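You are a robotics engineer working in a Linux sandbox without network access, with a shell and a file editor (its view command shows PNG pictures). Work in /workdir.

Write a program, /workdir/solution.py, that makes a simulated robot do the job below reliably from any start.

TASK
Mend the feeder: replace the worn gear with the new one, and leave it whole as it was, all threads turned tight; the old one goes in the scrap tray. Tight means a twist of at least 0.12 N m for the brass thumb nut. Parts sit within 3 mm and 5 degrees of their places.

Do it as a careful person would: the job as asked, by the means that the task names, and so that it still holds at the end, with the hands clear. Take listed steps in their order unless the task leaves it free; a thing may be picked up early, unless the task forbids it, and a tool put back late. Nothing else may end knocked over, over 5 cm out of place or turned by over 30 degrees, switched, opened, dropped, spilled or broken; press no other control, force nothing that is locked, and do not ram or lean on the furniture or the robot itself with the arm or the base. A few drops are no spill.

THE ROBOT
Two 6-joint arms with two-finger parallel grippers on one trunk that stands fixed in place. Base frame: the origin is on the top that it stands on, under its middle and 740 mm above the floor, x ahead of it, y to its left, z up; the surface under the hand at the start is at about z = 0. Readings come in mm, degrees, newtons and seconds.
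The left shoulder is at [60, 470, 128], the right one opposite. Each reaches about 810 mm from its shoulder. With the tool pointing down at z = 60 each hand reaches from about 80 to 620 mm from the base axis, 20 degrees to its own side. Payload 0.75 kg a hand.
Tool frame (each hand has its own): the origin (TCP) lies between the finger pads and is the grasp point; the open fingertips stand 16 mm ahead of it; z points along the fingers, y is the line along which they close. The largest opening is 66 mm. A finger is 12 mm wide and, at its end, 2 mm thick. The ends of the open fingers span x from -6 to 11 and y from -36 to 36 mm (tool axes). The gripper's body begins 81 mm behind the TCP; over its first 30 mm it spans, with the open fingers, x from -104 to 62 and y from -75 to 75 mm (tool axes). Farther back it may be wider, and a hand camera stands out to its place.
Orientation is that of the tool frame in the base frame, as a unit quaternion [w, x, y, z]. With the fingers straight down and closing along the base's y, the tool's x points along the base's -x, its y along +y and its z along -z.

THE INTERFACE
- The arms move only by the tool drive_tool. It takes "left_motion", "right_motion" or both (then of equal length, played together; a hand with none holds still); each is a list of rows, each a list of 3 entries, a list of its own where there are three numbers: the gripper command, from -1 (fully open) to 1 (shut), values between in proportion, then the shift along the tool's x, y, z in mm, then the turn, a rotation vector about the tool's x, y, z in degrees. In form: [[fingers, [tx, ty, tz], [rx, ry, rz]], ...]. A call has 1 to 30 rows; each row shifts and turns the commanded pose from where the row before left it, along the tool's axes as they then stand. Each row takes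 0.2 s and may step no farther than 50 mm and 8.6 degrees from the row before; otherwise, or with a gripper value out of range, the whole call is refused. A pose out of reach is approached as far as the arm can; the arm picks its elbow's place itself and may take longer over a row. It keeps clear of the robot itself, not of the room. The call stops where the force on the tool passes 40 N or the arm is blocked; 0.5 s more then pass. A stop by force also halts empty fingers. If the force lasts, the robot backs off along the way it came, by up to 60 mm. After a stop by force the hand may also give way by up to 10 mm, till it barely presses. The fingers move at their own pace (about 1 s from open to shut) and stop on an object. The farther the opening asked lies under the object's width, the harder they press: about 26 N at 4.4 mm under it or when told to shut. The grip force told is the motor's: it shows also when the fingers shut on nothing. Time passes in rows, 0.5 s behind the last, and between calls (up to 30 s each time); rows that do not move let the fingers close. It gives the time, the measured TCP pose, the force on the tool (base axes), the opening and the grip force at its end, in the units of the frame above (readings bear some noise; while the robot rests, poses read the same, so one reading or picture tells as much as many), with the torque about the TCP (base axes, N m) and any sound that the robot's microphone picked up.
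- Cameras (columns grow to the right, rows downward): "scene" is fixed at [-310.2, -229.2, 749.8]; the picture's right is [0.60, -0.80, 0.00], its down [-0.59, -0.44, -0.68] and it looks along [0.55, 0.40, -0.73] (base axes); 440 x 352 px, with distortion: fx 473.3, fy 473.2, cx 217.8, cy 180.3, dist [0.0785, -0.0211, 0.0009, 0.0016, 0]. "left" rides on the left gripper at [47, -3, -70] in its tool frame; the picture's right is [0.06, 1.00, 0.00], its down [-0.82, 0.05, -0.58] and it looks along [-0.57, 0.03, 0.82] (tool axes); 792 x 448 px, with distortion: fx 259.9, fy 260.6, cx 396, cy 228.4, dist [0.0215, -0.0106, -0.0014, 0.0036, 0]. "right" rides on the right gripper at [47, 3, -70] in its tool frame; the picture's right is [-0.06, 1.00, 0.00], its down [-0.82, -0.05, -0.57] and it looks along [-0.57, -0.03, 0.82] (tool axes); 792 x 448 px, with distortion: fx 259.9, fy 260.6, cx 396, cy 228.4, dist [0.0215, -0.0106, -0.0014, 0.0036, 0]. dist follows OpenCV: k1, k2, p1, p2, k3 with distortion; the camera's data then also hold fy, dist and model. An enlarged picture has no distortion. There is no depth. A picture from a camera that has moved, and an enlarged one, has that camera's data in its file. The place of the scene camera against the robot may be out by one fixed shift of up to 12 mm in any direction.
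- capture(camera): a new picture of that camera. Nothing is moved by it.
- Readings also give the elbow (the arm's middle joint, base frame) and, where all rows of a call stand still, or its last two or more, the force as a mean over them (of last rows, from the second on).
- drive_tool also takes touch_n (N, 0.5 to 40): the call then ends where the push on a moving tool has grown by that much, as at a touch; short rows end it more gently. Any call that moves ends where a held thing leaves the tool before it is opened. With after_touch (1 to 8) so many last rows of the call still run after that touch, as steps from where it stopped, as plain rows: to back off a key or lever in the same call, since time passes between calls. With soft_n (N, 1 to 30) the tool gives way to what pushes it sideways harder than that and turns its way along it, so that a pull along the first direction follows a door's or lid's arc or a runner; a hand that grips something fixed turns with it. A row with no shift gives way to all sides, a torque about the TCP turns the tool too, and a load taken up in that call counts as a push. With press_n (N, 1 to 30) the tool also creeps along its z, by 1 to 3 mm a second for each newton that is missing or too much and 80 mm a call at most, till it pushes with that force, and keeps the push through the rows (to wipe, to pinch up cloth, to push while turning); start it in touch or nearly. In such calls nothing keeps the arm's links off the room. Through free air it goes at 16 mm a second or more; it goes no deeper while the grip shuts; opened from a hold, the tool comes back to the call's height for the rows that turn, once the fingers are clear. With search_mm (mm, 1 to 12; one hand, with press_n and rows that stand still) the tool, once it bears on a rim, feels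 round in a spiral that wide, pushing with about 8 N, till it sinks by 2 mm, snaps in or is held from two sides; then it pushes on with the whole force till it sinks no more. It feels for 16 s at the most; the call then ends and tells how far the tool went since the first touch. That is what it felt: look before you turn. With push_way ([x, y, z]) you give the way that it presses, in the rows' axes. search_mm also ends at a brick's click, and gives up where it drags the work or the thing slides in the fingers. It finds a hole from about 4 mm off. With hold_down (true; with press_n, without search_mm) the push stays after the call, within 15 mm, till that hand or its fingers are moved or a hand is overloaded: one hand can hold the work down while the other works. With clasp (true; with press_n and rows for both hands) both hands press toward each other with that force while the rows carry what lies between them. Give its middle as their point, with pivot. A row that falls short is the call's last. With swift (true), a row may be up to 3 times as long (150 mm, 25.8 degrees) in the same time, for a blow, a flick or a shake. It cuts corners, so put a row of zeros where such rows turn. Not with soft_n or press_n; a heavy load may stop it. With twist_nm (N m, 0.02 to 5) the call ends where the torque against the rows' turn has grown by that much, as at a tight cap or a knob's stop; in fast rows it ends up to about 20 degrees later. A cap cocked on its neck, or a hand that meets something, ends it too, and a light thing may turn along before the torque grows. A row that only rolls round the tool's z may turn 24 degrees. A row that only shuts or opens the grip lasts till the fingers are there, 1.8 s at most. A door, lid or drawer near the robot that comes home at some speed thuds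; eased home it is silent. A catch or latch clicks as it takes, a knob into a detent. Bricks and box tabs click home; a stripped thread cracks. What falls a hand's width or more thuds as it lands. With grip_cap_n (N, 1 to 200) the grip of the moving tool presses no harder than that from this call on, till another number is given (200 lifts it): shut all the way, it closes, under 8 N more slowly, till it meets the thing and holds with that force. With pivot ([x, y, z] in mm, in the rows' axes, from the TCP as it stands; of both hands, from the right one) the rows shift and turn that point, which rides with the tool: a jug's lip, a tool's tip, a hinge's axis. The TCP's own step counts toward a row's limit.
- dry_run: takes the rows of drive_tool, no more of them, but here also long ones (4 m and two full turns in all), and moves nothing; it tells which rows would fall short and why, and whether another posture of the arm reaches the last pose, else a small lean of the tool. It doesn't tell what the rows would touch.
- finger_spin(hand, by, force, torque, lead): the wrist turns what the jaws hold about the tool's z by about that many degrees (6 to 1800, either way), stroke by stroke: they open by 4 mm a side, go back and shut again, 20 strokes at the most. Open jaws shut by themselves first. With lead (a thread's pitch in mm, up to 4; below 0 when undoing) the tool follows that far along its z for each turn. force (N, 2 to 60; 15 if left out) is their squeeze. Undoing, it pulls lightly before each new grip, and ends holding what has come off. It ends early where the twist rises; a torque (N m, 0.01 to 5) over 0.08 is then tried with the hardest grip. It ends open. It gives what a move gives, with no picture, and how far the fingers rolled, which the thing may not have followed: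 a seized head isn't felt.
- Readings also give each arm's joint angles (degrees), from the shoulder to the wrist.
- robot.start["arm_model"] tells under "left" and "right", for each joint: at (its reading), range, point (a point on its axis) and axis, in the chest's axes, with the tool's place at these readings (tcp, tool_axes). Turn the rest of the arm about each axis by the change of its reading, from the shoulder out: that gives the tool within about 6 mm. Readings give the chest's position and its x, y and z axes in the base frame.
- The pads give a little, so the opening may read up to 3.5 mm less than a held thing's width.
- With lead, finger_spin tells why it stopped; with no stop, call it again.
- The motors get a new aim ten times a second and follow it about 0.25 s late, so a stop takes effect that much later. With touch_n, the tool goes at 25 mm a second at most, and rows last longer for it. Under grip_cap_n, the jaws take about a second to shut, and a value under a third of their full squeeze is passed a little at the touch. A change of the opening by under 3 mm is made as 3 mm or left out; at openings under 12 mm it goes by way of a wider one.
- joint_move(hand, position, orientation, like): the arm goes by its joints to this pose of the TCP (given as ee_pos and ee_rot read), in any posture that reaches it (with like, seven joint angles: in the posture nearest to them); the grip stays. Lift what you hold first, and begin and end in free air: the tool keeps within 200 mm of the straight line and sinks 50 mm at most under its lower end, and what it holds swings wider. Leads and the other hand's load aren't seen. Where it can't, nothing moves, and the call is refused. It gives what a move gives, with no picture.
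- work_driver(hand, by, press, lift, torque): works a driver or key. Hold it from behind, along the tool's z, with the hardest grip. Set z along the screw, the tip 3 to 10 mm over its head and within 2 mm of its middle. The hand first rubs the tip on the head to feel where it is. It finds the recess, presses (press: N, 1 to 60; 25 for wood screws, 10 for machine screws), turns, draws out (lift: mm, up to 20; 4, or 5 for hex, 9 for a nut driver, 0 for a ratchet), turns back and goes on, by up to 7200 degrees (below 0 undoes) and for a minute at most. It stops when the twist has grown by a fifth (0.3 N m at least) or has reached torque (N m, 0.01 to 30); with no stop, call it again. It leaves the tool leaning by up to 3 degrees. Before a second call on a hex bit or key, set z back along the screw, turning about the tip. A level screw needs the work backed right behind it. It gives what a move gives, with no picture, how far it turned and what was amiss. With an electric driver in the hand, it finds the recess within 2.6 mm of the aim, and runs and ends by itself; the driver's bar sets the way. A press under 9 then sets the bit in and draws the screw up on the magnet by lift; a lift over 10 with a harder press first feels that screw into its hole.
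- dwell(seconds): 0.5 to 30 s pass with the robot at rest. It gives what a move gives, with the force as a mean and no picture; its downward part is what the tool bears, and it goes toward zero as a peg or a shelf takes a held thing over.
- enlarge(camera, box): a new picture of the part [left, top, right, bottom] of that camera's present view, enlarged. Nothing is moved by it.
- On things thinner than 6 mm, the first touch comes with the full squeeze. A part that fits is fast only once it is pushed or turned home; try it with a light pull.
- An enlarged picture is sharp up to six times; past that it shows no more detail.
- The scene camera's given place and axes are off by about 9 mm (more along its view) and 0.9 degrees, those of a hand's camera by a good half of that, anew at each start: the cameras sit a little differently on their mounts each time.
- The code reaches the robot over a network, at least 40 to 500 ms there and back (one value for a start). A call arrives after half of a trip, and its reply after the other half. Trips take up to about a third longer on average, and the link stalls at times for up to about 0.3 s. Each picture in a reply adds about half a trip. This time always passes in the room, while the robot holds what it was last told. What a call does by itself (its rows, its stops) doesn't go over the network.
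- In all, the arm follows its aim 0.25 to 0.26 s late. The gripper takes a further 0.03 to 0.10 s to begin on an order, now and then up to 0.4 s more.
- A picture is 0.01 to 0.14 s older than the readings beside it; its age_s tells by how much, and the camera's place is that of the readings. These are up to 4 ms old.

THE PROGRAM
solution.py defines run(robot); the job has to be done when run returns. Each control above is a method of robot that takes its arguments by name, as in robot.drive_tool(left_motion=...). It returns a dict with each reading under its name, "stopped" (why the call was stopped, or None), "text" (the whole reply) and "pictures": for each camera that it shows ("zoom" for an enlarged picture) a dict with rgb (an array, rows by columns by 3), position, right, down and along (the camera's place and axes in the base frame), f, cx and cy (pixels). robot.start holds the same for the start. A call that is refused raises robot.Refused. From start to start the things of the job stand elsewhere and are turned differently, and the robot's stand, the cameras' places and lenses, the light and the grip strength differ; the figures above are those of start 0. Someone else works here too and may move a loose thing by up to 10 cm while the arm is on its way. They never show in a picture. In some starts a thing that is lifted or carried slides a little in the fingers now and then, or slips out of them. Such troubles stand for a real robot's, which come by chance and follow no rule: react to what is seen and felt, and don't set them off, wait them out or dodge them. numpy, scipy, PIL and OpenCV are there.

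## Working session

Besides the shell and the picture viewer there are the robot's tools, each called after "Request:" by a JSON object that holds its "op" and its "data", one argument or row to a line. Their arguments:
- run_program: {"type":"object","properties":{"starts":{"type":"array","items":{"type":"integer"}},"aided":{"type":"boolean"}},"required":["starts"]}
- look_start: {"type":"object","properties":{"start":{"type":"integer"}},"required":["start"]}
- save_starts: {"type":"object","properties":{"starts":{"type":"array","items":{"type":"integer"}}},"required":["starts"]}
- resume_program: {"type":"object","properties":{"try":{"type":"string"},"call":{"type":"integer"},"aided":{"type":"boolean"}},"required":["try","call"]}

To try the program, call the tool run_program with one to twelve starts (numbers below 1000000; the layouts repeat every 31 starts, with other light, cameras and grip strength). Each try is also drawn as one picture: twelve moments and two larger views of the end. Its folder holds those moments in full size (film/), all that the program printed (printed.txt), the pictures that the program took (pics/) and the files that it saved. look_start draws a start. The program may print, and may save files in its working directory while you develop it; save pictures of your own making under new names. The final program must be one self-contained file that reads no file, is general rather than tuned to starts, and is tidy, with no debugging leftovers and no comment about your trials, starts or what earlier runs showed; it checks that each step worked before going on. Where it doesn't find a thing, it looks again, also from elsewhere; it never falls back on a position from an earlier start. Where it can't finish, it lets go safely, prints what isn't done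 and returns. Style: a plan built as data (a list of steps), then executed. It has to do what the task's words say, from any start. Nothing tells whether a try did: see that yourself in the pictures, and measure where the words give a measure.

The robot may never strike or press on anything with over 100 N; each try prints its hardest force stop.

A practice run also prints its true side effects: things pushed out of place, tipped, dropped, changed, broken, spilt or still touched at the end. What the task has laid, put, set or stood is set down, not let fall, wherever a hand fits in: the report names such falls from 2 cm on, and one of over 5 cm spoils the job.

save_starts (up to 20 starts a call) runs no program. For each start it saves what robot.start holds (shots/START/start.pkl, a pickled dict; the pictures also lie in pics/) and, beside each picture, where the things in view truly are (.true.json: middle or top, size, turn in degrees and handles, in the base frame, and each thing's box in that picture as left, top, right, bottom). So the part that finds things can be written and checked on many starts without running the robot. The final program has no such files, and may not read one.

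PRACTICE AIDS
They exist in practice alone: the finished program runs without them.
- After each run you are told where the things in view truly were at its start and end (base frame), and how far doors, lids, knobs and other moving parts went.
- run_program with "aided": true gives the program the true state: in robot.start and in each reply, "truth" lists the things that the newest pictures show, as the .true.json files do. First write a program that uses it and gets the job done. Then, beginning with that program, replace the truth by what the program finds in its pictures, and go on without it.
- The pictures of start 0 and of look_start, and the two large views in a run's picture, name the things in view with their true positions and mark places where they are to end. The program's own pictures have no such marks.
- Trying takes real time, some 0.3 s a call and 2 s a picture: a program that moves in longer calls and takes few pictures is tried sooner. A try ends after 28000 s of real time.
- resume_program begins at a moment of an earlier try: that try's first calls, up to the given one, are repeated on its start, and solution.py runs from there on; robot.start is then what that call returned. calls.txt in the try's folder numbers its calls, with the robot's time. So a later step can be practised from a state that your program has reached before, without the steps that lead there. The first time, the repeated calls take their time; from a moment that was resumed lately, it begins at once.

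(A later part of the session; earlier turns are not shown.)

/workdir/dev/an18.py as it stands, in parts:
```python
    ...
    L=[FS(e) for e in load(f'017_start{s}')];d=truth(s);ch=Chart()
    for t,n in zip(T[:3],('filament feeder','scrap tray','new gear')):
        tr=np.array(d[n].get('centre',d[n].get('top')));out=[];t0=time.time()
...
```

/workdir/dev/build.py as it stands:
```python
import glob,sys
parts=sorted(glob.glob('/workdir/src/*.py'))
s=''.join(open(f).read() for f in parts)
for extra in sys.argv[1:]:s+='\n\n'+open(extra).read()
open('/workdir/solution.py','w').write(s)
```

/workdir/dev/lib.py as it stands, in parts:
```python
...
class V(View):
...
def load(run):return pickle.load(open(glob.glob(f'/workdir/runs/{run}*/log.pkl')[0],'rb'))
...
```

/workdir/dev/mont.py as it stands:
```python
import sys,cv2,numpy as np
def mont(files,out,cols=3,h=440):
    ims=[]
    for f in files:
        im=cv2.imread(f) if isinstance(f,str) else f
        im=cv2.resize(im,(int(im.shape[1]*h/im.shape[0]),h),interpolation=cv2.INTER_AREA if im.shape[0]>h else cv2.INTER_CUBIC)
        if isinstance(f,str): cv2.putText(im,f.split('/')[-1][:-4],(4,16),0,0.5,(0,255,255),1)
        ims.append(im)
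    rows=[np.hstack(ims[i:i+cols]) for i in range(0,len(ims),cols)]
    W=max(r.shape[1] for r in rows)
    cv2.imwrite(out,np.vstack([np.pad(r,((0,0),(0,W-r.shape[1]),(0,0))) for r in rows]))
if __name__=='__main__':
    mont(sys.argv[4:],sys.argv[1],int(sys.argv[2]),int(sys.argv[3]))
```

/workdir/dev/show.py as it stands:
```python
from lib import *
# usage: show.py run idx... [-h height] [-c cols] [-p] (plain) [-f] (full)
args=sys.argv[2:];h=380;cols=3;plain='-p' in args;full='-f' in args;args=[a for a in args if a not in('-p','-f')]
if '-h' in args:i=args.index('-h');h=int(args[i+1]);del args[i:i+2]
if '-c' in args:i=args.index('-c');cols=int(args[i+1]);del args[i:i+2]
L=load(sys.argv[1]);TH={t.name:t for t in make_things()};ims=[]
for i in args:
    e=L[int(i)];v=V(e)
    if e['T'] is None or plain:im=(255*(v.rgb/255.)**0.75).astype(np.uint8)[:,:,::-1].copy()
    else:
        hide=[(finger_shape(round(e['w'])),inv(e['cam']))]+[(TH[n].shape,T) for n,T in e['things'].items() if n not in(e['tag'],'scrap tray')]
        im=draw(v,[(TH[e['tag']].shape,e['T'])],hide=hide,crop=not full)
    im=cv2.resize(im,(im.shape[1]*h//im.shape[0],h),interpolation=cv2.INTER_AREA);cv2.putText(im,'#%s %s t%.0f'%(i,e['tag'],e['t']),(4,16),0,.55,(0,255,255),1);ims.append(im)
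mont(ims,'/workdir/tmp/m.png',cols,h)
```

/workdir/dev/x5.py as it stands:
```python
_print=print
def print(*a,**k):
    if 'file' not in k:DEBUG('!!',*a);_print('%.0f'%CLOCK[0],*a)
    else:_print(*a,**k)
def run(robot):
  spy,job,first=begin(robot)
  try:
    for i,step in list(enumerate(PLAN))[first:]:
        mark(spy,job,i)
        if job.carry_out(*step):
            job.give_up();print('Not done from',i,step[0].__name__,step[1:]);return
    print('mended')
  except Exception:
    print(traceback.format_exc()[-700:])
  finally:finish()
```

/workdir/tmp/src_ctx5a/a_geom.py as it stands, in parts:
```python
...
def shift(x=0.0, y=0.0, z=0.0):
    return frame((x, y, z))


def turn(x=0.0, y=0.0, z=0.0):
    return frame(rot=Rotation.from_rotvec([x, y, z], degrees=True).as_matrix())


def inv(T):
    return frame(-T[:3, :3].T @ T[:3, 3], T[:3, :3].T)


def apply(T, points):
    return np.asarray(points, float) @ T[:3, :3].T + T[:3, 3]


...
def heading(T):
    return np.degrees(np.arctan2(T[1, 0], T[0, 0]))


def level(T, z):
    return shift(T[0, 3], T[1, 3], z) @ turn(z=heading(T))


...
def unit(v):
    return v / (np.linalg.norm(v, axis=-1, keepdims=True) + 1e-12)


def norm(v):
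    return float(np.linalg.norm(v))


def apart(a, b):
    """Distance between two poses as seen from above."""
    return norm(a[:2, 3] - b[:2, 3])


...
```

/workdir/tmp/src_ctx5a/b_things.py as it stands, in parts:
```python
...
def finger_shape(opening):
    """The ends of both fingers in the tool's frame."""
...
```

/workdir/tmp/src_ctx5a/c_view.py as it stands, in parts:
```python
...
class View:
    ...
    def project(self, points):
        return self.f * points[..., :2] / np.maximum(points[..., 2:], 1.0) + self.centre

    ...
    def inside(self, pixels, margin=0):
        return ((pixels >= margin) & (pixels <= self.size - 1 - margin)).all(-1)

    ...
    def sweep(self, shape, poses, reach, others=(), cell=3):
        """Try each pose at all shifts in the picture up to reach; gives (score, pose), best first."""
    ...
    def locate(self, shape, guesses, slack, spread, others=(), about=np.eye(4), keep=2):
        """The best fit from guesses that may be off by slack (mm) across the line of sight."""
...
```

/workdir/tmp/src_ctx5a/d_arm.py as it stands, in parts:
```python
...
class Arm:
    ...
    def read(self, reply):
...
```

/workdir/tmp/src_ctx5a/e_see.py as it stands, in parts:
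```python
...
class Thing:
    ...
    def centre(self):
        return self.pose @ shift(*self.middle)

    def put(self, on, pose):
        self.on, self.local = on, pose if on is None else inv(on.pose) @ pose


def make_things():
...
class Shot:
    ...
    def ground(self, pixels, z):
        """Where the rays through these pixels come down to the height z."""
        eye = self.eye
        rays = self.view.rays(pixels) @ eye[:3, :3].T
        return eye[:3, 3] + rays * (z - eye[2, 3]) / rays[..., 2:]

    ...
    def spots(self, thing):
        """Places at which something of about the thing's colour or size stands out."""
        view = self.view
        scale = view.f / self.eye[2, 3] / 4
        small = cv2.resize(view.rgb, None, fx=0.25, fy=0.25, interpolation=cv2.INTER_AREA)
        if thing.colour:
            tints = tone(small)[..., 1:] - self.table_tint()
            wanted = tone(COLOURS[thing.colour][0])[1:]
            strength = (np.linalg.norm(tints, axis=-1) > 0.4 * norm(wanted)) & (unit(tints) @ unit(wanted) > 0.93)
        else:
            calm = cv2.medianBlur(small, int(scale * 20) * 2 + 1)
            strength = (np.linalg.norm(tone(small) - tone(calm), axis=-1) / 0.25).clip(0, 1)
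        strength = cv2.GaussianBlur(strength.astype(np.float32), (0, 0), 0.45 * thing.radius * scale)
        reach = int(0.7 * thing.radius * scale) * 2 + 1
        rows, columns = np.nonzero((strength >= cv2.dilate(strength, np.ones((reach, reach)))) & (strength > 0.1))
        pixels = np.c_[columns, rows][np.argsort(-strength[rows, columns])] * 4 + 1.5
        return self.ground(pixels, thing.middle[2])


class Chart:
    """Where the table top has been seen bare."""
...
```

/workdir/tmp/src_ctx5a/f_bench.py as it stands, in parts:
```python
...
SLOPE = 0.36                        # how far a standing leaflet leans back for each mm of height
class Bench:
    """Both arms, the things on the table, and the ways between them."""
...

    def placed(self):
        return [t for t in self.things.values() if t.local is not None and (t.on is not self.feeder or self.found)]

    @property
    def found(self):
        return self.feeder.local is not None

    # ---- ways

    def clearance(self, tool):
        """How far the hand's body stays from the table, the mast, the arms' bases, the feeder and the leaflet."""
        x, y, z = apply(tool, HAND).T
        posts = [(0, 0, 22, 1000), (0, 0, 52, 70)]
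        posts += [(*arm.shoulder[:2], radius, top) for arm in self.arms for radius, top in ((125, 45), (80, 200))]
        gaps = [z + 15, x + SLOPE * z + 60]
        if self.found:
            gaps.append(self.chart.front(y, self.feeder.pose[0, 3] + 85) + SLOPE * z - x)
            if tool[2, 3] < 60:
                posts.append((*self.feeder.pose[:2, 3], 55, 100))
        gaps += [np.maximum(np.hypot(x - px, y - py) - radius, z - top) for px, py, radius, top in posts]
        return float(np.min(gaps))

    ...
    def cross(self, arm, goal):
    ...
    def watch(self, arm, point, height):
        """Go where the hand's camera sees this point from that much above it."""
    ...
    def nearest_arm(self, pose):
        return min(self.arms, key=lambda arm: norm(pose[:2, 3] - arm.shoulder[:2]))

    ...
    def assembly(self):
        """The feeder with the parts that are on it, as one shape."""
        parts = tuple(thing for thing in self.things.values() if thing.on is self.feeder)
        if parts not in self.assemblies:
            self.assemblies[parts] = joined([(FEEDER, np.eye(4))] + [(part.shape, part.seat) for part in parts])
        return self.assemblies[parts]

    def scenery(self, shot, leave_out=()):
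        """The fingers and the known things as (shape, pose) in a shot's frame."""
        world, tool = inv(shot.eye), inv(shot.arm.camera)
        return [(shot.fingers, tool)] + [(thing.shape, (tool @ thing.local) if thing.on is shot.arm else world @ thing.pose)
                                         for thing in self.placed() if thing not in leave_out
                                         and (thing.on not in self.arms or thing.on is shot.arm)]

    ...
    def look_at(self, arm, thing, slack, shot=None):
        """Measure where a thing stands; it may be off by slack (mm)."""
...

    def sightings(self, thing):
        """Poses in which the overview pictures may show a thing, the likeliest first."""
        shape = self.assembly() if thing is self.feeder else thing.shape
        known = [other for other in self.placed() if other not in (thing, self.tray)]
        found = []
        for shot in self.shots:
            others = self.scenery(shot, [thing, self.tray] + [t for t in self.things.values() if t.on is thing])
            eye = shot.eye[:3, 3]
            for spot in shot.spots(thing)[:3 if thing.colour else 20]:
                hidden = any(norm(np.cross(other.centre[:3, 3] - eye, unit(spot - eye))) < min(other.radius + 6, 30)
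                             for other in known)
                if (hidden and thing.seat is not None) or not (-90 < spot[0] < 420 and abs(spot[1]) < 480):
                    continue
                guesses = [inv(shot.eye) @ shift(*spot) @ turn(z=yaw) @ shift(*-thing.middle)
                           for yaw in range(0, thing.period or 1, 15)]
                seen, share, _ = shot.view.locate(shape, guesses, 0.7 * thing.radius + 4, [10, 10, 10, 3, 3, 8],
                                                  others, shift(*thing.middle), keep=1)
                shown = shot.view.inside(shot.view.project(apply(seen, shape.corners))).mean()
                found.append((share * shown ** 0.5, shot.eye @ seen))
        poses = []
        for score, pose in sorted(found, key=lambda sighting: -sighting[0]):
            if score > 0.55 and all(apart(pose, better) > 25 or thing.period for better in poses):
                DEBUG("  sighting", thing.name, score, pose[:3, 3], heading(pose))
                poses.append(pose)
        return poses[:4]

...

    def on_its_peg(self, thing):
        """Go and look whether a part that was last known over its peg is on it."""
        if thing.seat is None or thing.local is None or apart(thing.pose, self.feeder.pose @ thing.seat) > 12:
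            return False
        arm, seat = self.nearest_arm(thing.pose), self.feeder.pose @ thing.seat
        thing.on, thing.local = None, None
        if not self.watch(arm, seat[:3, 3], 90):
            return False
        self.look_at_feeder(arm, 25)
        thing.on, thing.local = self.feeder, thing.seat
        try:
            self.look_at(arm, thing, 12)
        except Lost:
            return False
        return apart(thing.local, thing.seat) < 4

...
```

View /workdir/tmp/m.png

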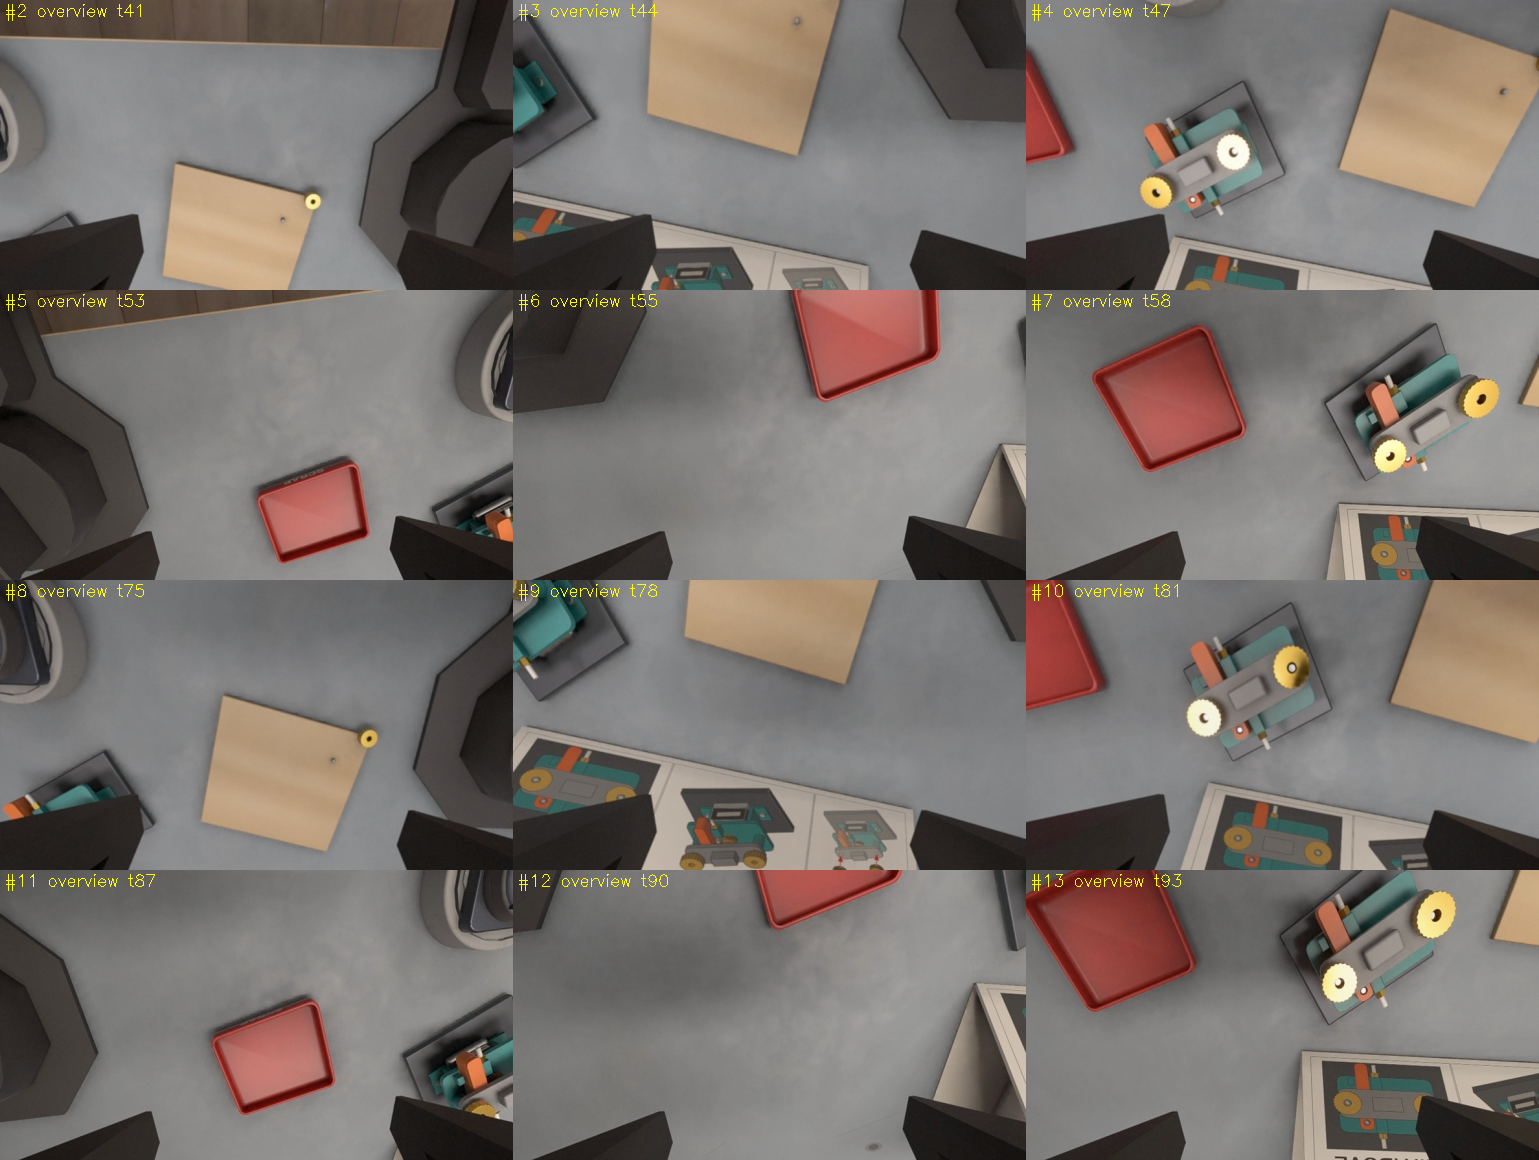

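```bash
cd /workdir/dev && cat > sight.py <<'EOF'
from lib import *
DEBUG=lambda *a:None
class FA:
    def __init__(s,e):s.camera=e['cam'];s.side=e['h'];s.table_tint=np.zeros(2)
class FS(Shot):
    def __init__(s,e):
        s.view=V(e);s.arm=FA(e);s.fingers=finger_shape(round(e['w']));s._eye=e['pose']@e['cam']
    @property
    def eye(s):return s._eye
def bench():
    b=Bench.__new__(Bench);b.arms=[];b.things={t.name:t for t in make_things()};b.feeder,b.tray=b.things['feeder'],b.things['scrap tray']
    for t in b.things.values():
        if t.seat is not None and t.name!='new gear':t.on,t.local=b.feeder,t.seat
    b.chart,b.shots,b.assemblies=Chart(),[],{}
    return b
if __name__=='__main__':
    L=load(sys.argv[1]);b=bench()
    for i in sys.argv[2:]:
        sh=FS(L[int(i)]);thing=b.feeder;shape=b.assembly()
        others=b.scenery(sh,[thing,b.tray]+[t for t in b.things.values() if t.on is thing])
        for spot in sh.spots(thing)[:3]:
            guesses=[inv(sh.eye)@shift(*spot)@turn(z=yaw)@shift(*-thing.middle) for yaw in range(0,360,15)]
            t=time.time();sw=sh.view.sweep(shape,guesses,(0.7*thing.radius+4)*sh.view.f/apply(guesses[0],shape.middle)[2],others,2)
            print(i,spot,[(round(s,2),round(heading(sh.eye@p)),(sh.eye@p)[:3,3].round().tolist()) for s,p in sw[:4]],time.time()-t)
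            seen,share,_=sh.view.locate(shape,guesses,0.7*thing.radius+4,[10,10,10,3,3,8],others,shift(*thing.middle),keep=1)
            print('   ',share,(sh.eye@seen)[:3,3],heading(sh.eye@seen),thing.middle,thing.radius)
EOF
python3 sight.py 028_start36 4 7 10 13
```

```text
4 [322.14  71.17  46.95] [(np.float64(0.33), -15, [334.0, 35.0, 6.0]), (np.float64(0.29), 30, [329.0, 41.0, 3.0]), (np.float64(0.29), -105, [316.0, 51.0, -5.0]), (np.float64(0.28), -75, [315.0, 72.0, -5.0])] 1.0960161685943604
    0.4300212001088087 [335.81  31.63   8.07] -20.72166362830048 [ 0.    0.   46.95] 69.34336666185166
7 [134.78  20.44  46.95] [(np.float64(0.34), -60, [160.0, -1.0, 19.0]), (np.float64(0.22), 120, [164.0, -8.0, 22.0]), (np.float64(0.18), 15, [112.0, 34.0, -16.0]), (np.float64(0.18), -165, [113.0, 33.0, -16.0])] 1.7523930072784424
    0.30093048321779153 [161.39   0.13  15.16] -60.70940126117757 [ 0.    0.   46.95] 69.34336666185166
7 [329.34  15.99  46.95] [(np.float64(0.96), 90, [296.0, -12.0, -22.0]), (np.float64(0.69), -30, [304.0, -23.0, -15.0]), (np.float64(0.64), -90, [299.0, 22.0, -21.0]), (np.float64(0.53), -75, [293.0, 34.0, -27.0])] 0.41585516929626465
    0.11569053508973574 [297.31 -12.13 -22.63] 89.09294074585664 [ 0.    0.   46.95] 69.34336666185166
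10 [357.2   54.17  46.95] [(np.float64(0.41), -15, [344.0, 86.0, -7.0]), (np.float64(0.36), -30, [341.0, 77.0, -10.0]), (np.float64(0.33), 165, [344.0, 84.0, -7.0]), (np.float64(0.33), 150, [342.0, 77.0, -10.0])] 1.0571768283843994
    0.29259255399495215 [344.08  84.5   -8.09] -14.15862925362346 [ 0.    0.   46.95] 69.34336666185166
13 [303.25  35.95  46.95] [(np.float64(0.27), 180, [313.0, 39.0, 6.0]), (np.float64(0.23), -90, [287.0, 19.0, -11.0]), (np.float64(0.23), -75, [286.0, 27.0, -12.0]), (np.float64(0.2), -105, [285.0, 20.0, -12.0])] 1.8256115913391113
    0.2812051691031618 [316.01  37.44   7.58] 178.7007364197611 [ 0.    0.   46.95] 69.34336666185166
```

```bash
cd /workdir && python3 - <<'EOF'
p='src/f_bench.py';s=open(p).read()
old=s[s.index('    def sightings(self, thing):'):s.index('    def on_its_peg(self, thing):')]
new='''    def match(self, shot, thing, spot):
        """How well a picture shows the thing near a spot on the table, and its pose there."""
        shape = self.assembly() if thing is self.feeder else thing.shape
        others = self.scenery(shot, [thing, self.tray] + [t for t in self.things.values() if t.on is thing])
        view, yaws = shot.view, np.arange(0, thing.period or 1, 15)
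        for slack in (0.7 * thing.radius + 4, 0.15 * thing.radius + 2):
            guesses = [inv(shot.eye) @ shift(*spot) @ turn(z=yaw) @ shift(*-thing.middle) for yaw in yaws]
            seen, share, _ = view.locate(shape, guesses, slack, [10, 10, 10, 3, 3, 8], others, shift(*thing.middle), 1)
            spot = shot.ground(view.project(apply(seen, thing.middle)), thing.middle[2])
            yaws = heading(shot.eye @ seen) + np.array([-6, 0, 6] if thing.period else [0])
        return share * view.inside(view.project(apply(seen, shape.corners))).mean() ** 0.5, shot.eye @ seen

    def sightings(self, thing):
        """Poses in which the overview pictures may show a thing, the likeliest first."""
        known = [other for other in self.placed() if other not in (thing, self.tray)]
        found = []
        for shot in self.shots:
            eye = shot.eye[:3, 3]
            for spot in shot.spots(thing)[:3 if thing.colour else 20]:
                hidden = any(norm(np.cross(other.centre[:3, 3] - eye, unit(spot - eye))) < min(other.radius + 6, 30)
                             for other in known)
                if not (hidden and thing.seat is not None) and -90 < spot[0] < 420 and abs(spot[1]) < 480:
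                    found.append(self.match(shot, thing, spot))
        poses = []
        for score, pose in sorted(found, key=lambda sighting: -sighting[0]):
            if score > 0.55 and all(apart(pose, better) > 25 or thing.period for better in poses):
                DEBUG("  sighting", thing.name, score, pose[:3, 3], heading(pose))
                poses.append(pose)
        return poses[:4]

    def confirm(self, thing, pose):
        """Go and look from two distances whether the thing stands about there; a drawing of it does not agree."""
        thing.put(None, level(pose, 0 if thing.seat is None else 4))
        arm = self.nearest_arm(pose)
        for height, slack in ((150, 30), (100, 8)):
            before = thing.pose
            if not self.watch(arm, thing.centre[:3, 3], height):
                return False
            try:
                self.look_at(arm, thing, slack)
            except Lost:
                return False
            if thing.seat is None:
                return True
            if not -10 < thing.pose[2, 3] < 20:
                return False
        return norm((thing.pose - before)[:3, 3]) < 8

'''
s=s.replace(old,new);open(p,'w').write(s)
p='src/e_see.py';s=open(p).read()
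s=s.replace("> 0.4 * norm(wanted)","> 0.3 * norm(wanted)").replace("(strength > 0.1))","(strength > (0.02 if thing.colour else 0.1)))")
open(p,'w').write(s)
EOF
cd dev && cat > sight2.py <<'EOF'
from sight import *
import lib,os,re
def truth(s):
    T=[]
    for n in (s%31,s%31+31):
        if n<36:
            for c in('scene','left','right'):T+=json.load(open(f'/workdir/shots/{n}/pics/000_{c}.true.json'))['things']
    return {t['name']:t for t in T if 'centre' in t}
if __name__=='__main__':
  for d in sys.argv[1:]:
    L=load(d);s=int(d.split('start')[1]);D=truth(s);b=bench()
    b.shots=[FS(e) for e in L if e['tag']=='overview' and abs(e['f']-520)<40][:6]
    if len(b.shots)<6:print(d,'few',len(b.shots));continue
    out=[]
    lib.DEBUG=lambda *a:out.append(a)
    for t,n in((b.feeder,'filament feeder'),(b.tray,'scrap tray'),(b.things['new gear'],'new gear')):
        out.clear();t0=time.time();P=b.sightings(t);c=np.array(D[n]['centre'][:2]) if n in D else np.array([np.nan]*2)
        print(d,n[-6:],' '.join('%.2f/%.0fmm/z%.0f'%(a[2],norm(a[3][:2]-c),a[3][2]) for a in out[:5]),'t%.0f'%(time.time()-t0),flush=True)
        if P:t.put(None,level(P[0],0))
EOF
ls -d ../runs/*/log.pkl | head -50; python3 - <<'EOF'
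import pickle
L=pickle.load(open('/workdir/runs/017_start0/log.pkl','rb'));print([(e['tag'],round(e['f'])) for e in L], L[0].keys())
EOF
```

```text
../runs/007_start4/log.pkl
../runs/009_start2/log.pkl
../runs/010_start2/log.pkl
../runs/011_start2/log.pkl
../runs/013_start2/log.pkl
../runs/014_start2/log.pkl
../runs/015_start2/log.pkl
../runs/016_start2/log.pkl
../runs/017_start0/log.pkl
../runs/017_start1/log.pkl
../runs/017_start11/log.pkl
../runs/017_start13/log.pkl
../runs/017_start17/log.pkl
../runs/017_start23/log.pkl
../runs/017_start24/log.pkl
../runs/017_start26/log.pkl
../runs/017_start27/log.pkl
../runs/017_start29/log.pkl
../runs/017_start7/log.pkl
../runs/017_start9/log.pkl
../runs/018_start1/log.pkl
../runs/018_start7/log.pkl
../runs/020_start1/log.pkl
../runs/020_start7/log.pkl
../runs/021_start7/log.pkl
../runs/022_start7/log.pkl
../runs/023_start7/log.pkl
../runs/024_start7/log.pkl
../runs/025_start7/log.pkl
../runs/026_start1/log.pkl
../runs/026_start7/log.pkl
../runs/028_start36/log.pkl
../runs/028_start39/log.pklTraceback (most recent call last):
  File "<stdin>", line 2, in <module>
IndexError: list index out of range
```

```bash
cd /workdir/dev && python3 - <<'EOF'
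import pickle,glob
for f in sorted(glob.glob('/workdir/runs/01[78]*/log.pkl')+glob.glob('/workdir/runs/02[06]*/log.pkl')):
    L=pickle.load(open(f,'rb'));print(f,len(L),[(e['tag'][:4],round(e['f'])) for e in L[:10]], list(L[0].keys()) if L else '')
EOF
```

```text
/workdir/runs/017_start0/log.pkl 0 [] 
/workdir/runs/017_start1/log.pkl 0 [] 
/workdir/runs/017_start11/log.pkl 4 [('surv', 524), ('surv', 524), ('surv', 524), ('surv', 524)] ['tag', 'h', 'rgb', 'f', 'c', 'cam', 'pose', 'w', 'joints']
/workdir/runs/017_start13/log.pkl 4 [('surv', 524), ('surv', 524), ('surv', 524), ('surv', 524)] ['tag', 'h', 'rgb', 'f', 'c', 'cam', 'pose', 'w', 'joints']
/workdir/runs/017_start17/log.pkl 4 [('surv', 524), ('surv', 524), ('surv', 524), ('surv', 524)] ['tag', 'h', 'rgb', 'f', 'c', 'cam', 'pose', 'w', 'joints']
/workdir/runs/017_start23/log.pkl 4 [('surv', 524), ('surv', 524), ('surv', 524), ('surv', 524)] ['tag', 'h', 'rgb', 'f', 'c', 'cam', 'pose', 'w', 'joints']
/workdir/runs/017_start24/log.pkl 0 [] 
/workdir/runs/017_start26/log.pkl 4 [('surv', 524), ('surv', 524), ('surv', 524), ('surv', 524)] ['tag', 'h', 'rgb', 'f', 'c', 'cam', 'pose', 'w', 'joints']
/workdir/runs/017_start27/log.pkl 0 [] 
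/workdir/runs/017_start29/log.pkl 4 [('surv', 524), ('surv', 524), ('surv', 524), ('surv', 524)] ['tag', 'h', 'rgb', 'f', 'c', 'cam', 'pose', 'w', 'joints']
/workdir/runs/017_start7/log.pkl 0 [] 
/workdir/runs/017_start9/log.pkl 4 [('surv', 524), ('surv', 524), ('surv', 524), ('surv', 524)] ['tag', 'h', 'rgb', 'f', 'c', 'cam', 'pose', 'w', 'joints']
/workdir/runs/018_start1/log.pkl 27 [('over', 524), ('over', 524), ('over', 524), ('over', 524), ('over', 524), ('over', 524), ('feed', 515), ('feed', 502), ('feed', 522), ('scra', 504)] ['tag', 't', 'h', 'rgb', 'f', 'c', 'cam', 'pose', 'w', 'T', 'things', 'held']
/workdir/runs/018_start7/log.pkl 17 [('over', 524), ('over', 524), ('over', 524), ('over', 524), ('over', 524), ('over', 524), ('feed', 519), ('feed', 522), ('feed', 499), ('scra', 479)] ['tag', 't', 'h', 'rgb', 'f', 'c', 'cam', 'pose', 'w', 'T', 'things', 'held']
/workdir/runs/020_start1/log.pkl 106 [('over', 524), ('over', 524), ('over', 524), ('over', 524), ('over', 524), ('over', 524), ('feed', 504), ('feed', 515), ('feed', 522), ('scra', 504)] ['tag', 't', 'h', 'rgb', 'f', 'c', 'cam', 'pose', 'w', 'T', 'things', 'held']
/workdir/runs/020_start7/log.pkl 101 [('over', 524), ('over', 524), ('over', 524), ('over', 524), ('over', 524), ('over', 524), ('feed', 524), ('feed', 517), ('feed', 495), ('scra', 479)] ['tag', 't', 'h', 'rgb', 'f', 'c', 'cam', 'pose', 'w', 'T', 'things', 'held']
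/workdir/runs/026_start1/log.pkl 15 [('over', 524), ('over', 524), ('over', 524), ('over', 524), ('over', 524), ('over', 524), ('feed', 506), ('feed', 511), ('feed', 495), ('scra', 491)] ['tag', 't', 'h', 'rgb', 'f', 'c', 'cam', 'pose', 'w', 'T', 'things', 'held']
/workdir/runs/026_start7/log.pkl 15 [('over', 524), ('over', 524), ('over', 524), ('over', 524), ('over', 524), ('over', 524), ('feed', 519), ('feed', 505), ('feed', 508), ('scra', 492)] ['tag', 't', 'h', 'rgb', 'f', 'c', 'cam', 'pose', 'w', 'T', 'things', 'held']
```

```bash
cd /workdir/dev && sed -i 's/^    lib.DEBUG=lambda \*a:out.append(a)/    lib.DEBUG=lambda *a:out.append(a)/' sight2.py && python3 sight2.py 028_start36 028_start39 026_start1 026_start7
```

```text
028_start36 feeder 0.96/38mm/z-5 0.85/19mm/z-6 t10
028_start36 p tray 0.98/29mm/z-7 0.89/21mm/z-8 0.65/24mm/z2 t1
028_start36 w gear 0.91/338mm/z3 0.82/41mm/z3 0.66/297mm/z-0 0.66/349mm/z0 0.61/344mm/z-0 t5
028_start39 feeder 0.92/14mm/z1 0.92/7mm/z-1 t8
028_start39 p tray 0.94/14mm/z2 t0
028_start39 w gear 1.00/8mm/z10 0.94/137mm/z-0 0.58/190mm/z-0 0.58/192mm/z-0 t4
026_start1 feeder 0.92/10mm/z1 0.84/19mm/z-4 0.69/14mm/z-8 t14
026_start1 p tray 0.94/14mm/z-5 t1
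026_start1 w gear 1.00/23mm/z5 0.67/238mm/z2 0.61/218mm/z-0 0.56/214mm/z-1 t5
026_start7 feeder 0.95/7mm/z-2 0.85/14mm/z-7 0.59/6mm/z2 t6
026_start7 p tray 0.92/9mm/z1 0.71/23mm/z-2 t0
026_start7 w gear 1.00/16mm/z2 0.62/182mm/z0 t4
```

```bash
cd /workdir && python3 - <<'EOF'
p='src/f_bench.py';s=open(p).read()
s=s.replace('''                poses.append(pose)
        return poses[:4]
''','''                poses.append(pose)
        return sorted(poses[:5], key=lambda pose: self.found and pose[0, 3] > self.front(pose[1, 3]))
''')
s=s.replace('''    # ---- ways

''','''    # ---- ways

    def front(self, y):
        """The x of whatever stands on the table beyond the feeder, as the leaflet may."""
        return self.chart.front(y, self.feeder.pose[0, 3] + 85)

''')
s=s.replace("gaps.append(self.chart.front(y, self.feeder.pose[0, 3] + 85) + SLOPE * z - x)","gaps.append(self.front(y) + SLOPE * z - x)")
open(p,'w').write(s)
EOF
python3 dev/build.py dev/xh.py dev/x5.py
```

```text
(no output)
```

Request:
{"op": "run_program", "data": {
  "starts": [37,42,49,58,60,61]
}}

```text
start 37: the program ran to its end; ended at 1059 s after 715 calls; force stops 0; side effects: none; picture: runs/029_start37/film.png
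truly, at the start (base frame, mm): filament feeder middle [190.0, 70.0, 46.0], turned -162.0 degrees; new gear middle [157.0, 228.0, 16.0], turned -54.0 degrees; idler lever middle [173.0, 74.0, 68.0], turned -162.0 degrees; feeder cover middle [190.0, 70.0, 89.0], turned -162.0 degrees; brass thumb nut middle [224.0, 81.0, 93.0], turned -162.0 degrees; brass thumb nut middle [157.0, 59.0, 93.0], turned -162.0 degrees; worn gear middle [190.0, 70.0, 65.0], turned -162.0 degrees; scrap tray top [125.0, -131.0, 4.0], turned -70.0 degrees; feeder leaflet middle [395.0, 31.0, 133.0], turned -89.0 degrees; spares board middle [141.0, 267.0, 8.0], turned -112.0 degrees; scrap tray middle [125.0, -131.0, 11.0], turned -70.0 degrees
truly, at the end (base frame, mm): filament feeder middle [188.0, 74.0, 46.0], turned -160.0 degrees; new gear middle [188.0, 74.0, 65.0], turned -95.0 degrees; idler lever middle [171.0, 78.0, 68.0], turned -160.0 degrees; feeder cover middle [188.0, 74.0, 89.0], turned -160.0 degrees; brass thumb nut middle [220.0, 86.0, 93.0], turned -62.0 degrees; brass thumb nut middle [155.0, 62.0, 93.0], turned -63.0 degrees; worn gear middle [128.0, -135.0, 11.0], turned -10.0 degrees; scrap tray top [125.0, -131.0, 4.0], turned -70.0 degrees; spares board middle [141.0, 267.0, 8.0], turned -112.0 degrees; scrap tray middle [125.0, -131.0, 11.0], turned -70.0 degrees
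1059 mended

start 42: the program ran to its end; ended at 972 s after 667 calls; force stops 0; side effects: none; picture: runs/029_start42/film.png
truly, at the start (base frame, mm): filament feeder middle [161.0, 48.0, 46.0], turned -22.0 degrees; new gear middle [172.0, 332.0, 16.0], turned 104.0 degrees; idler lever middle [172.0, 34.0, 68.0], turned -22.0 degrees; feeder cover middle [161.0, 48.0, 89.0], turned -22.0 degrees; brass thumb nut middle [129.0, 61.0, 93.0], turned -22.0 degrees; brass thumb nut middle [194.0, 34.0, 93.0], turned -22.0 degrees; scrap tray top [133.0, -155.0, 4.0], turned -94.0 degrees; feeder leaflet middle [409.0, 133.0, 133.0], turned -74.0 degrees; scrap tray middle [133.0, -155.0, 11.0], turned -94.0 degrees; spares board middle [135.0, 265.0, 8.0], turned -72.0 degrees
truly, at the end (base frame, mm): filament feeder middle [162.0, 56.0, 46.0], turned -22.0 degrees; idler lever middle [172.0, 42.0, 68.0], turned -23.0 degrees; feeder cover middle [162.0, 56.0, 89.0], turned -22.0 degrees; brass thumb nut middle [129.0, 69.0, 93.0], turned 71.0 degrees; brass thumb nut middle [194.0, 43.0, 93.0], turned 79.0 degrees; worn gear middle [133.0, -159.0, 11.0], turned -3.0 degrees; scrap tray top [133.0, -155.0, 4.0], turned -94.0 degrees; spares board middle [135.0, 265.0, 8.0], turned -72.0 degrees; scrap tray middle [133.0, -155.0, 11.0], turned -94.0 degrees; feeder leaflet middle [409.0, 133.0, 133.0], turned -74.0 degrees
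426 Trouble: there is no free place for the lever.
972 mended

start 49: the program ran to its end; ended at 1178 s after 750 calls; force stops 0; side effects: none; picture: runs/029_start49/film.png
truly, at the start (base frame, mm): filament feeder middle [200.0, 104.0, 46.0], turned -147.0 degrees; new gear middle [121.0, 287.0, 16.0], turned -143.0 degrees; idler lever middle [183.0, 103.0, 68.0], turned -147.0 degrees; feeder cover middle [200.0, 104.0, 89.0], turned -147.0 degrees; brass thumb nut middle [229.0, 123.0, 93.0], turned -147.0 degrees; brass thumb nut middle [171.0, 84.0, 93.0], turned -147.0 degrees; worn gear middle [200.0, 104.0, 65.0], turned -147.0 degrees; scrap tray top [184.0, -128.0, 4.0], turned -84.0 degrees; feeder leaflet middle [423.0, 178.0, 133.0], turned -98.0 degrees; scrap tray middle [184.0, -128.0, 11.0], turned -84.0 degrees; spares board middle [161.0, 301.0, 8.0], turned -60.0 degrees
truly, at the end (base frame, mm): filament feeder middle [195.0, 111.0, 46.0], turned -148.0 degrees; idler lever middle [178.0, 111.0, 68.0], turned -148.0 degrees; feeder cover middle [195.0, 111.0, 89.0], turned -148.0 degrees; brass thumb nut middle [225.0, 130.0, 93.0], turned -50.0 degrees; brass thumb nut middle [165.0, 93.0, 93.0], turned -51.0 degrees; worn gear middle [183.0, -131.0, 11.0], turned -51.0 degrees; scrap tray top [184.0, -127.0, 4.0], turned -84.0 degrees; spares board middle [161.0, 301.0, 8.0], turned -60.0 degrees; feeder leaflet middle [423.0, 178.0, 133.0], turned -98.0 degrees; scrap tray middle [184.0, -127.0, 11.0], turned -84.0 degrees
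402 Trouble: there is no free place for the cover.
656 Trouble: the lever slipped out of the fingers.
700 Trouble: the lever is not to be seen.
1178 mended

start 58: the program ran to its end; ended at 433 s after 207 calls; force stops 0; side effects: none; picture: runs/029_start58/film.png
truly, at the start (base frame, mm): filament feeder middle [226.0, 68.0, 46.0], turned -71.0 degrees; new gear middle [155.0, 321.0, 16.0], turned 159.0 degrees; idler lever middle [223.0, 51.0, 68.0], turned -71.0 degrees; feeder cover middle [226.0, 68.0, 89.0], turned -71.0 degrees; brass thumb nut middle [215.0, 101.0, 93.0], turned -71.0 degrees; brass thumb nut middle [238.0, 35.0, 93.0], turned -71.0 degrees; worn gear middle [226.0, 68.0, 65.0], turned -71.0 degrees; scrap tray top [123.0, -139.0, 4.0], turned -116.0 degrees; feeder leaflet middle [424.0, 96.0, 133.0], turned -93.0 degrees; spares board middle [155.0, 288.0, 8.0], turned -125.0 degrees; scrap tray middle [123.0, -139.0, 11.0], turned -116.0 degrees
truly, at the end (base frame, mm): filament feeder middle [226.0, 68.0, 46.0], turned -71.0 degrees; new gear middle [155.0, 321.0, 16.0], turned 159.0 degrees; idler lever middle [223.0, 51.0, 68.0], turned -71.0 degrees; feeder cover middle [226.0, 68.0, 89.0], turned -71.0 degrees; brass thumb nut middle [215.0, 101.0, 93.0], turned -71.0 degrees; brass thumb nut middle [238.0, 35.0, 93.0], turned -71.0 degrees; worn gear middle [226.0, 68.0, 65.0], turned -71.0 degrees; scrap tray top [123.0, -139.0, 4.0], turned -116.0 degrees; spares board middle [155.0, 288.0, 8.0], turned -125.0 degrees; scrap tray middle [123.0, -139.0, 11.0], turned -116.0 degrees; feeder leaflet middle [424.0, 96.0, 133.0], turned -93.0 degrees
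81 Trouble: the feeder is not to be seen.
166 Trouble: the feeder is not to be seen.
251 Trouble: the feeder is not to be seen.
338 Trouble: the feeder is not to be seen.
426 Trouble: the feeder is not to be seen.
433 Not done from 1 survey ()

start 60: the program ran to its end; ended at 994 s after 691 calls; force stops 0; side effects: none; picture: runs/029_start60/film.png
truly, at the start (base frame, mm): filament feeder middle [222.0, 121.0, 46.0], turned -103.0 degrees; new gear middle [165.0, 236.0, 16.0], turned 12.0 degrees; idler lever middle [210.0, 108.0, 68.0], turned -103.0 degrees; feeder cover middle [222.0, 121.0, 89.0], turned -103.0 degrees; brass thumb nut middle [230.0, 155.0, 93.0], turned -103.0 degrees; brass thumb nut middle [214.0, 86.0, 93.0], turned -103.0 degrees; scrap tray top [170.0, -75.0, 4.0], turned -78.0 degrees; feeder leaflet middle [422.0, 128.0, 133.0], turned -96.0 degrees; scrap tray middle [170.0, -75.0, 11.0], turned -78.0 degrees; spares board middle [189.0, 319.0, 8.0], turned -67.0 degrees
truly, at the end (base frame, mm): filament feeder middle [220.0, 128.0, 46.0], turned -101.0 degrees; idler lever middle [209.0, 115.0, 68.0], turned -102.0 degrees; feeder cover middle [221.0, 128.0, 89.0], turned -101.0 degrees; brass thumb nut middle [227.0, 162.0, 93.0], turned -15.0 degrees; brass thumb nut middle [214.0, 93.0, 93.0], turned -5.0 degrees; worn gear middle [171.0, -74.0, 11.0], turned -168.0 degrees; scrap tray top [170.0, -75.0, 4.0], turned -78.0 degrees; spares board middle [189.0, 319.0, 8.0], turned -67.0 degrees; feeder leaflet middle [422.0, 128.0, 133.0], turned -96.0 degrees; scrap tray middle [170.0, -75.0, 11.0], turned -78.0 degrees
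562 Trouble: the cover is not to be seen.
994 mended

start 61: the program ran to its end; ended at 960 s after 664 calls; force stops 0; side effects: none; picture: runs/029_start61/film.png
truly, at the start (base frame, mm): filament feeder middle [183.0, -72.0, 46.0], turned -103.0 degrees; new gear middle [134.0, 273.0, 16.0], turned -66.0 degrees; idler lever middle [171.0, -84.0, 68.0], turned -103.0 degrees; feeder cover middle [183.0, -72.0, 89.0], turned -103.0 degrees; brass thumb nut middle [191.0, -38.0, 93.0], turned -103.0 degrees; brass thumb nut middle [175.0, -106.0, 93.0], turned -103.0 degrees; scrap tray top [122.0, -228.0, 4.0], turned -53.0 degrees; scrap tray middle [122.0, -228.0, 11.0], turned -53.0 degrees; feeder leaflet middle [401.0, -66.0, 133.0], turned -87.0 degrees
truly, at the end (base frame, mm): filament feeder middle [183.0, -72.0, 46.0], turned -104.0 degrees; idler lever middle [170.0, -85.0, 68.0], turned -103.0 degrees; feeder cover middle [182.0, -73.0, 89.0], turned -104.0 degrees; brass thumb nut middle [191.0, -38.0, 93.0], turned -27.0 degrees; brass thumb nut middle [174.0, -106.0, 93.0], turned -40.0 degrees; worn gear middle [120.0, -231.0, 11.0], turned 127.0 degrees; scrap tray top [122.0, -228.0, 4.0], turned -53.0 degrees; scrap tray middle [122.0, -228.0, 11.0], turned -53.0 degrees; spares board middle [137.0, 196.0, 8.0], turned -69.0 degrees; feeder leaflet middle [401.0, -66.0, 133.0], turned -87.0 degrees
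960 mended
```

```bash
cd /workdir; sed -n 1,40p runs/029_start58/debug.txt | cut -c1-170; cd dev; python3 show.py 029_start58 8 9 10 11 -c 2 -h 420 -f
```

```text
1 == step 0 calibrate () call 1
12 calib 1.00 [-6.58  0.44 -1.22 -0.21 -0.05 -0.18] #0
19 friction [0.17 0.48 0.27 0.13 0.06 0.26]
24 calib 0.98 [ 0.99 -2.15 -8.55  0.21  0.35  0.12] #1
32 friction [0.06 0.6  0.39 0.24 0.21 0.05]
33 == step 1 survey () call 21
38   overview #2
40   overview #3
42   overview #4
48   overview #5
50   overview #6
52   overview #7
52   sighting feeder 0.88 [231.48  95.43 -14.8 ] -68.57
52   sighting feeder 0.88 [236.49 100.44  -5.15] -68.73
70   feeder 30 0.99 [-0.12  0.01 -0.04  0.04  0.12 -0.01] at [231.63  90.6   -2.2 ] #8
73   feeder 25 0.98 [-0.    0.01 -0.02  0.08 -0.04 -0.03] at [235.3   66.15   0.63] #9
81   feeder 25 0.37 [-1.22 -4.21  0.59 -0.61  0.48  1.53] at [208.92  80.73   3.81] #10
81 !! Trouble: the feeder is not to be seen.
90   overview #11
92   overview #12
94   overview #13
100   overview #14
102   overview #15
104   overview #16
104   sighting feeder 0.88 [234.73  68.43  -2.54] -68.95
104   sighting feeder 0.63 [241.49  65.18   0.43] -68.86
120   feeder 30 0.99 [ 0.    0.02 -0.03  0.09 -0.05 -0.01] at [234.28  65.52  -0.08] #17
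125   overview #18
127   overview #19
129   overview #20
135   overview #21
137   overview #22
139   overview #23
139   sighting feeder 0.91 [235.39  70.45  -2.83] -68.87
139   sighting feeder 0.59 [241.06  67.16  -0.44] -68.83
156   feeder 30 0.99 [ 0.01  0.01 -0.03  0.09 -0.06 -0.01] at [233.95  66.06  -0.15] #24
158   feeder 25 0.98 [-0.01  0.01 -0.05  0.06 -0.03 -0.02] at [233.64  66.84   0.13] #25
166   feeder 25 0.41 [-4.69 -4.   -1.41 -0.08  1.9   0.87] at [207.21  83.59   2.75] #26
166 !! Trouble: the feeder is not to be seen.
175   overview #27
```

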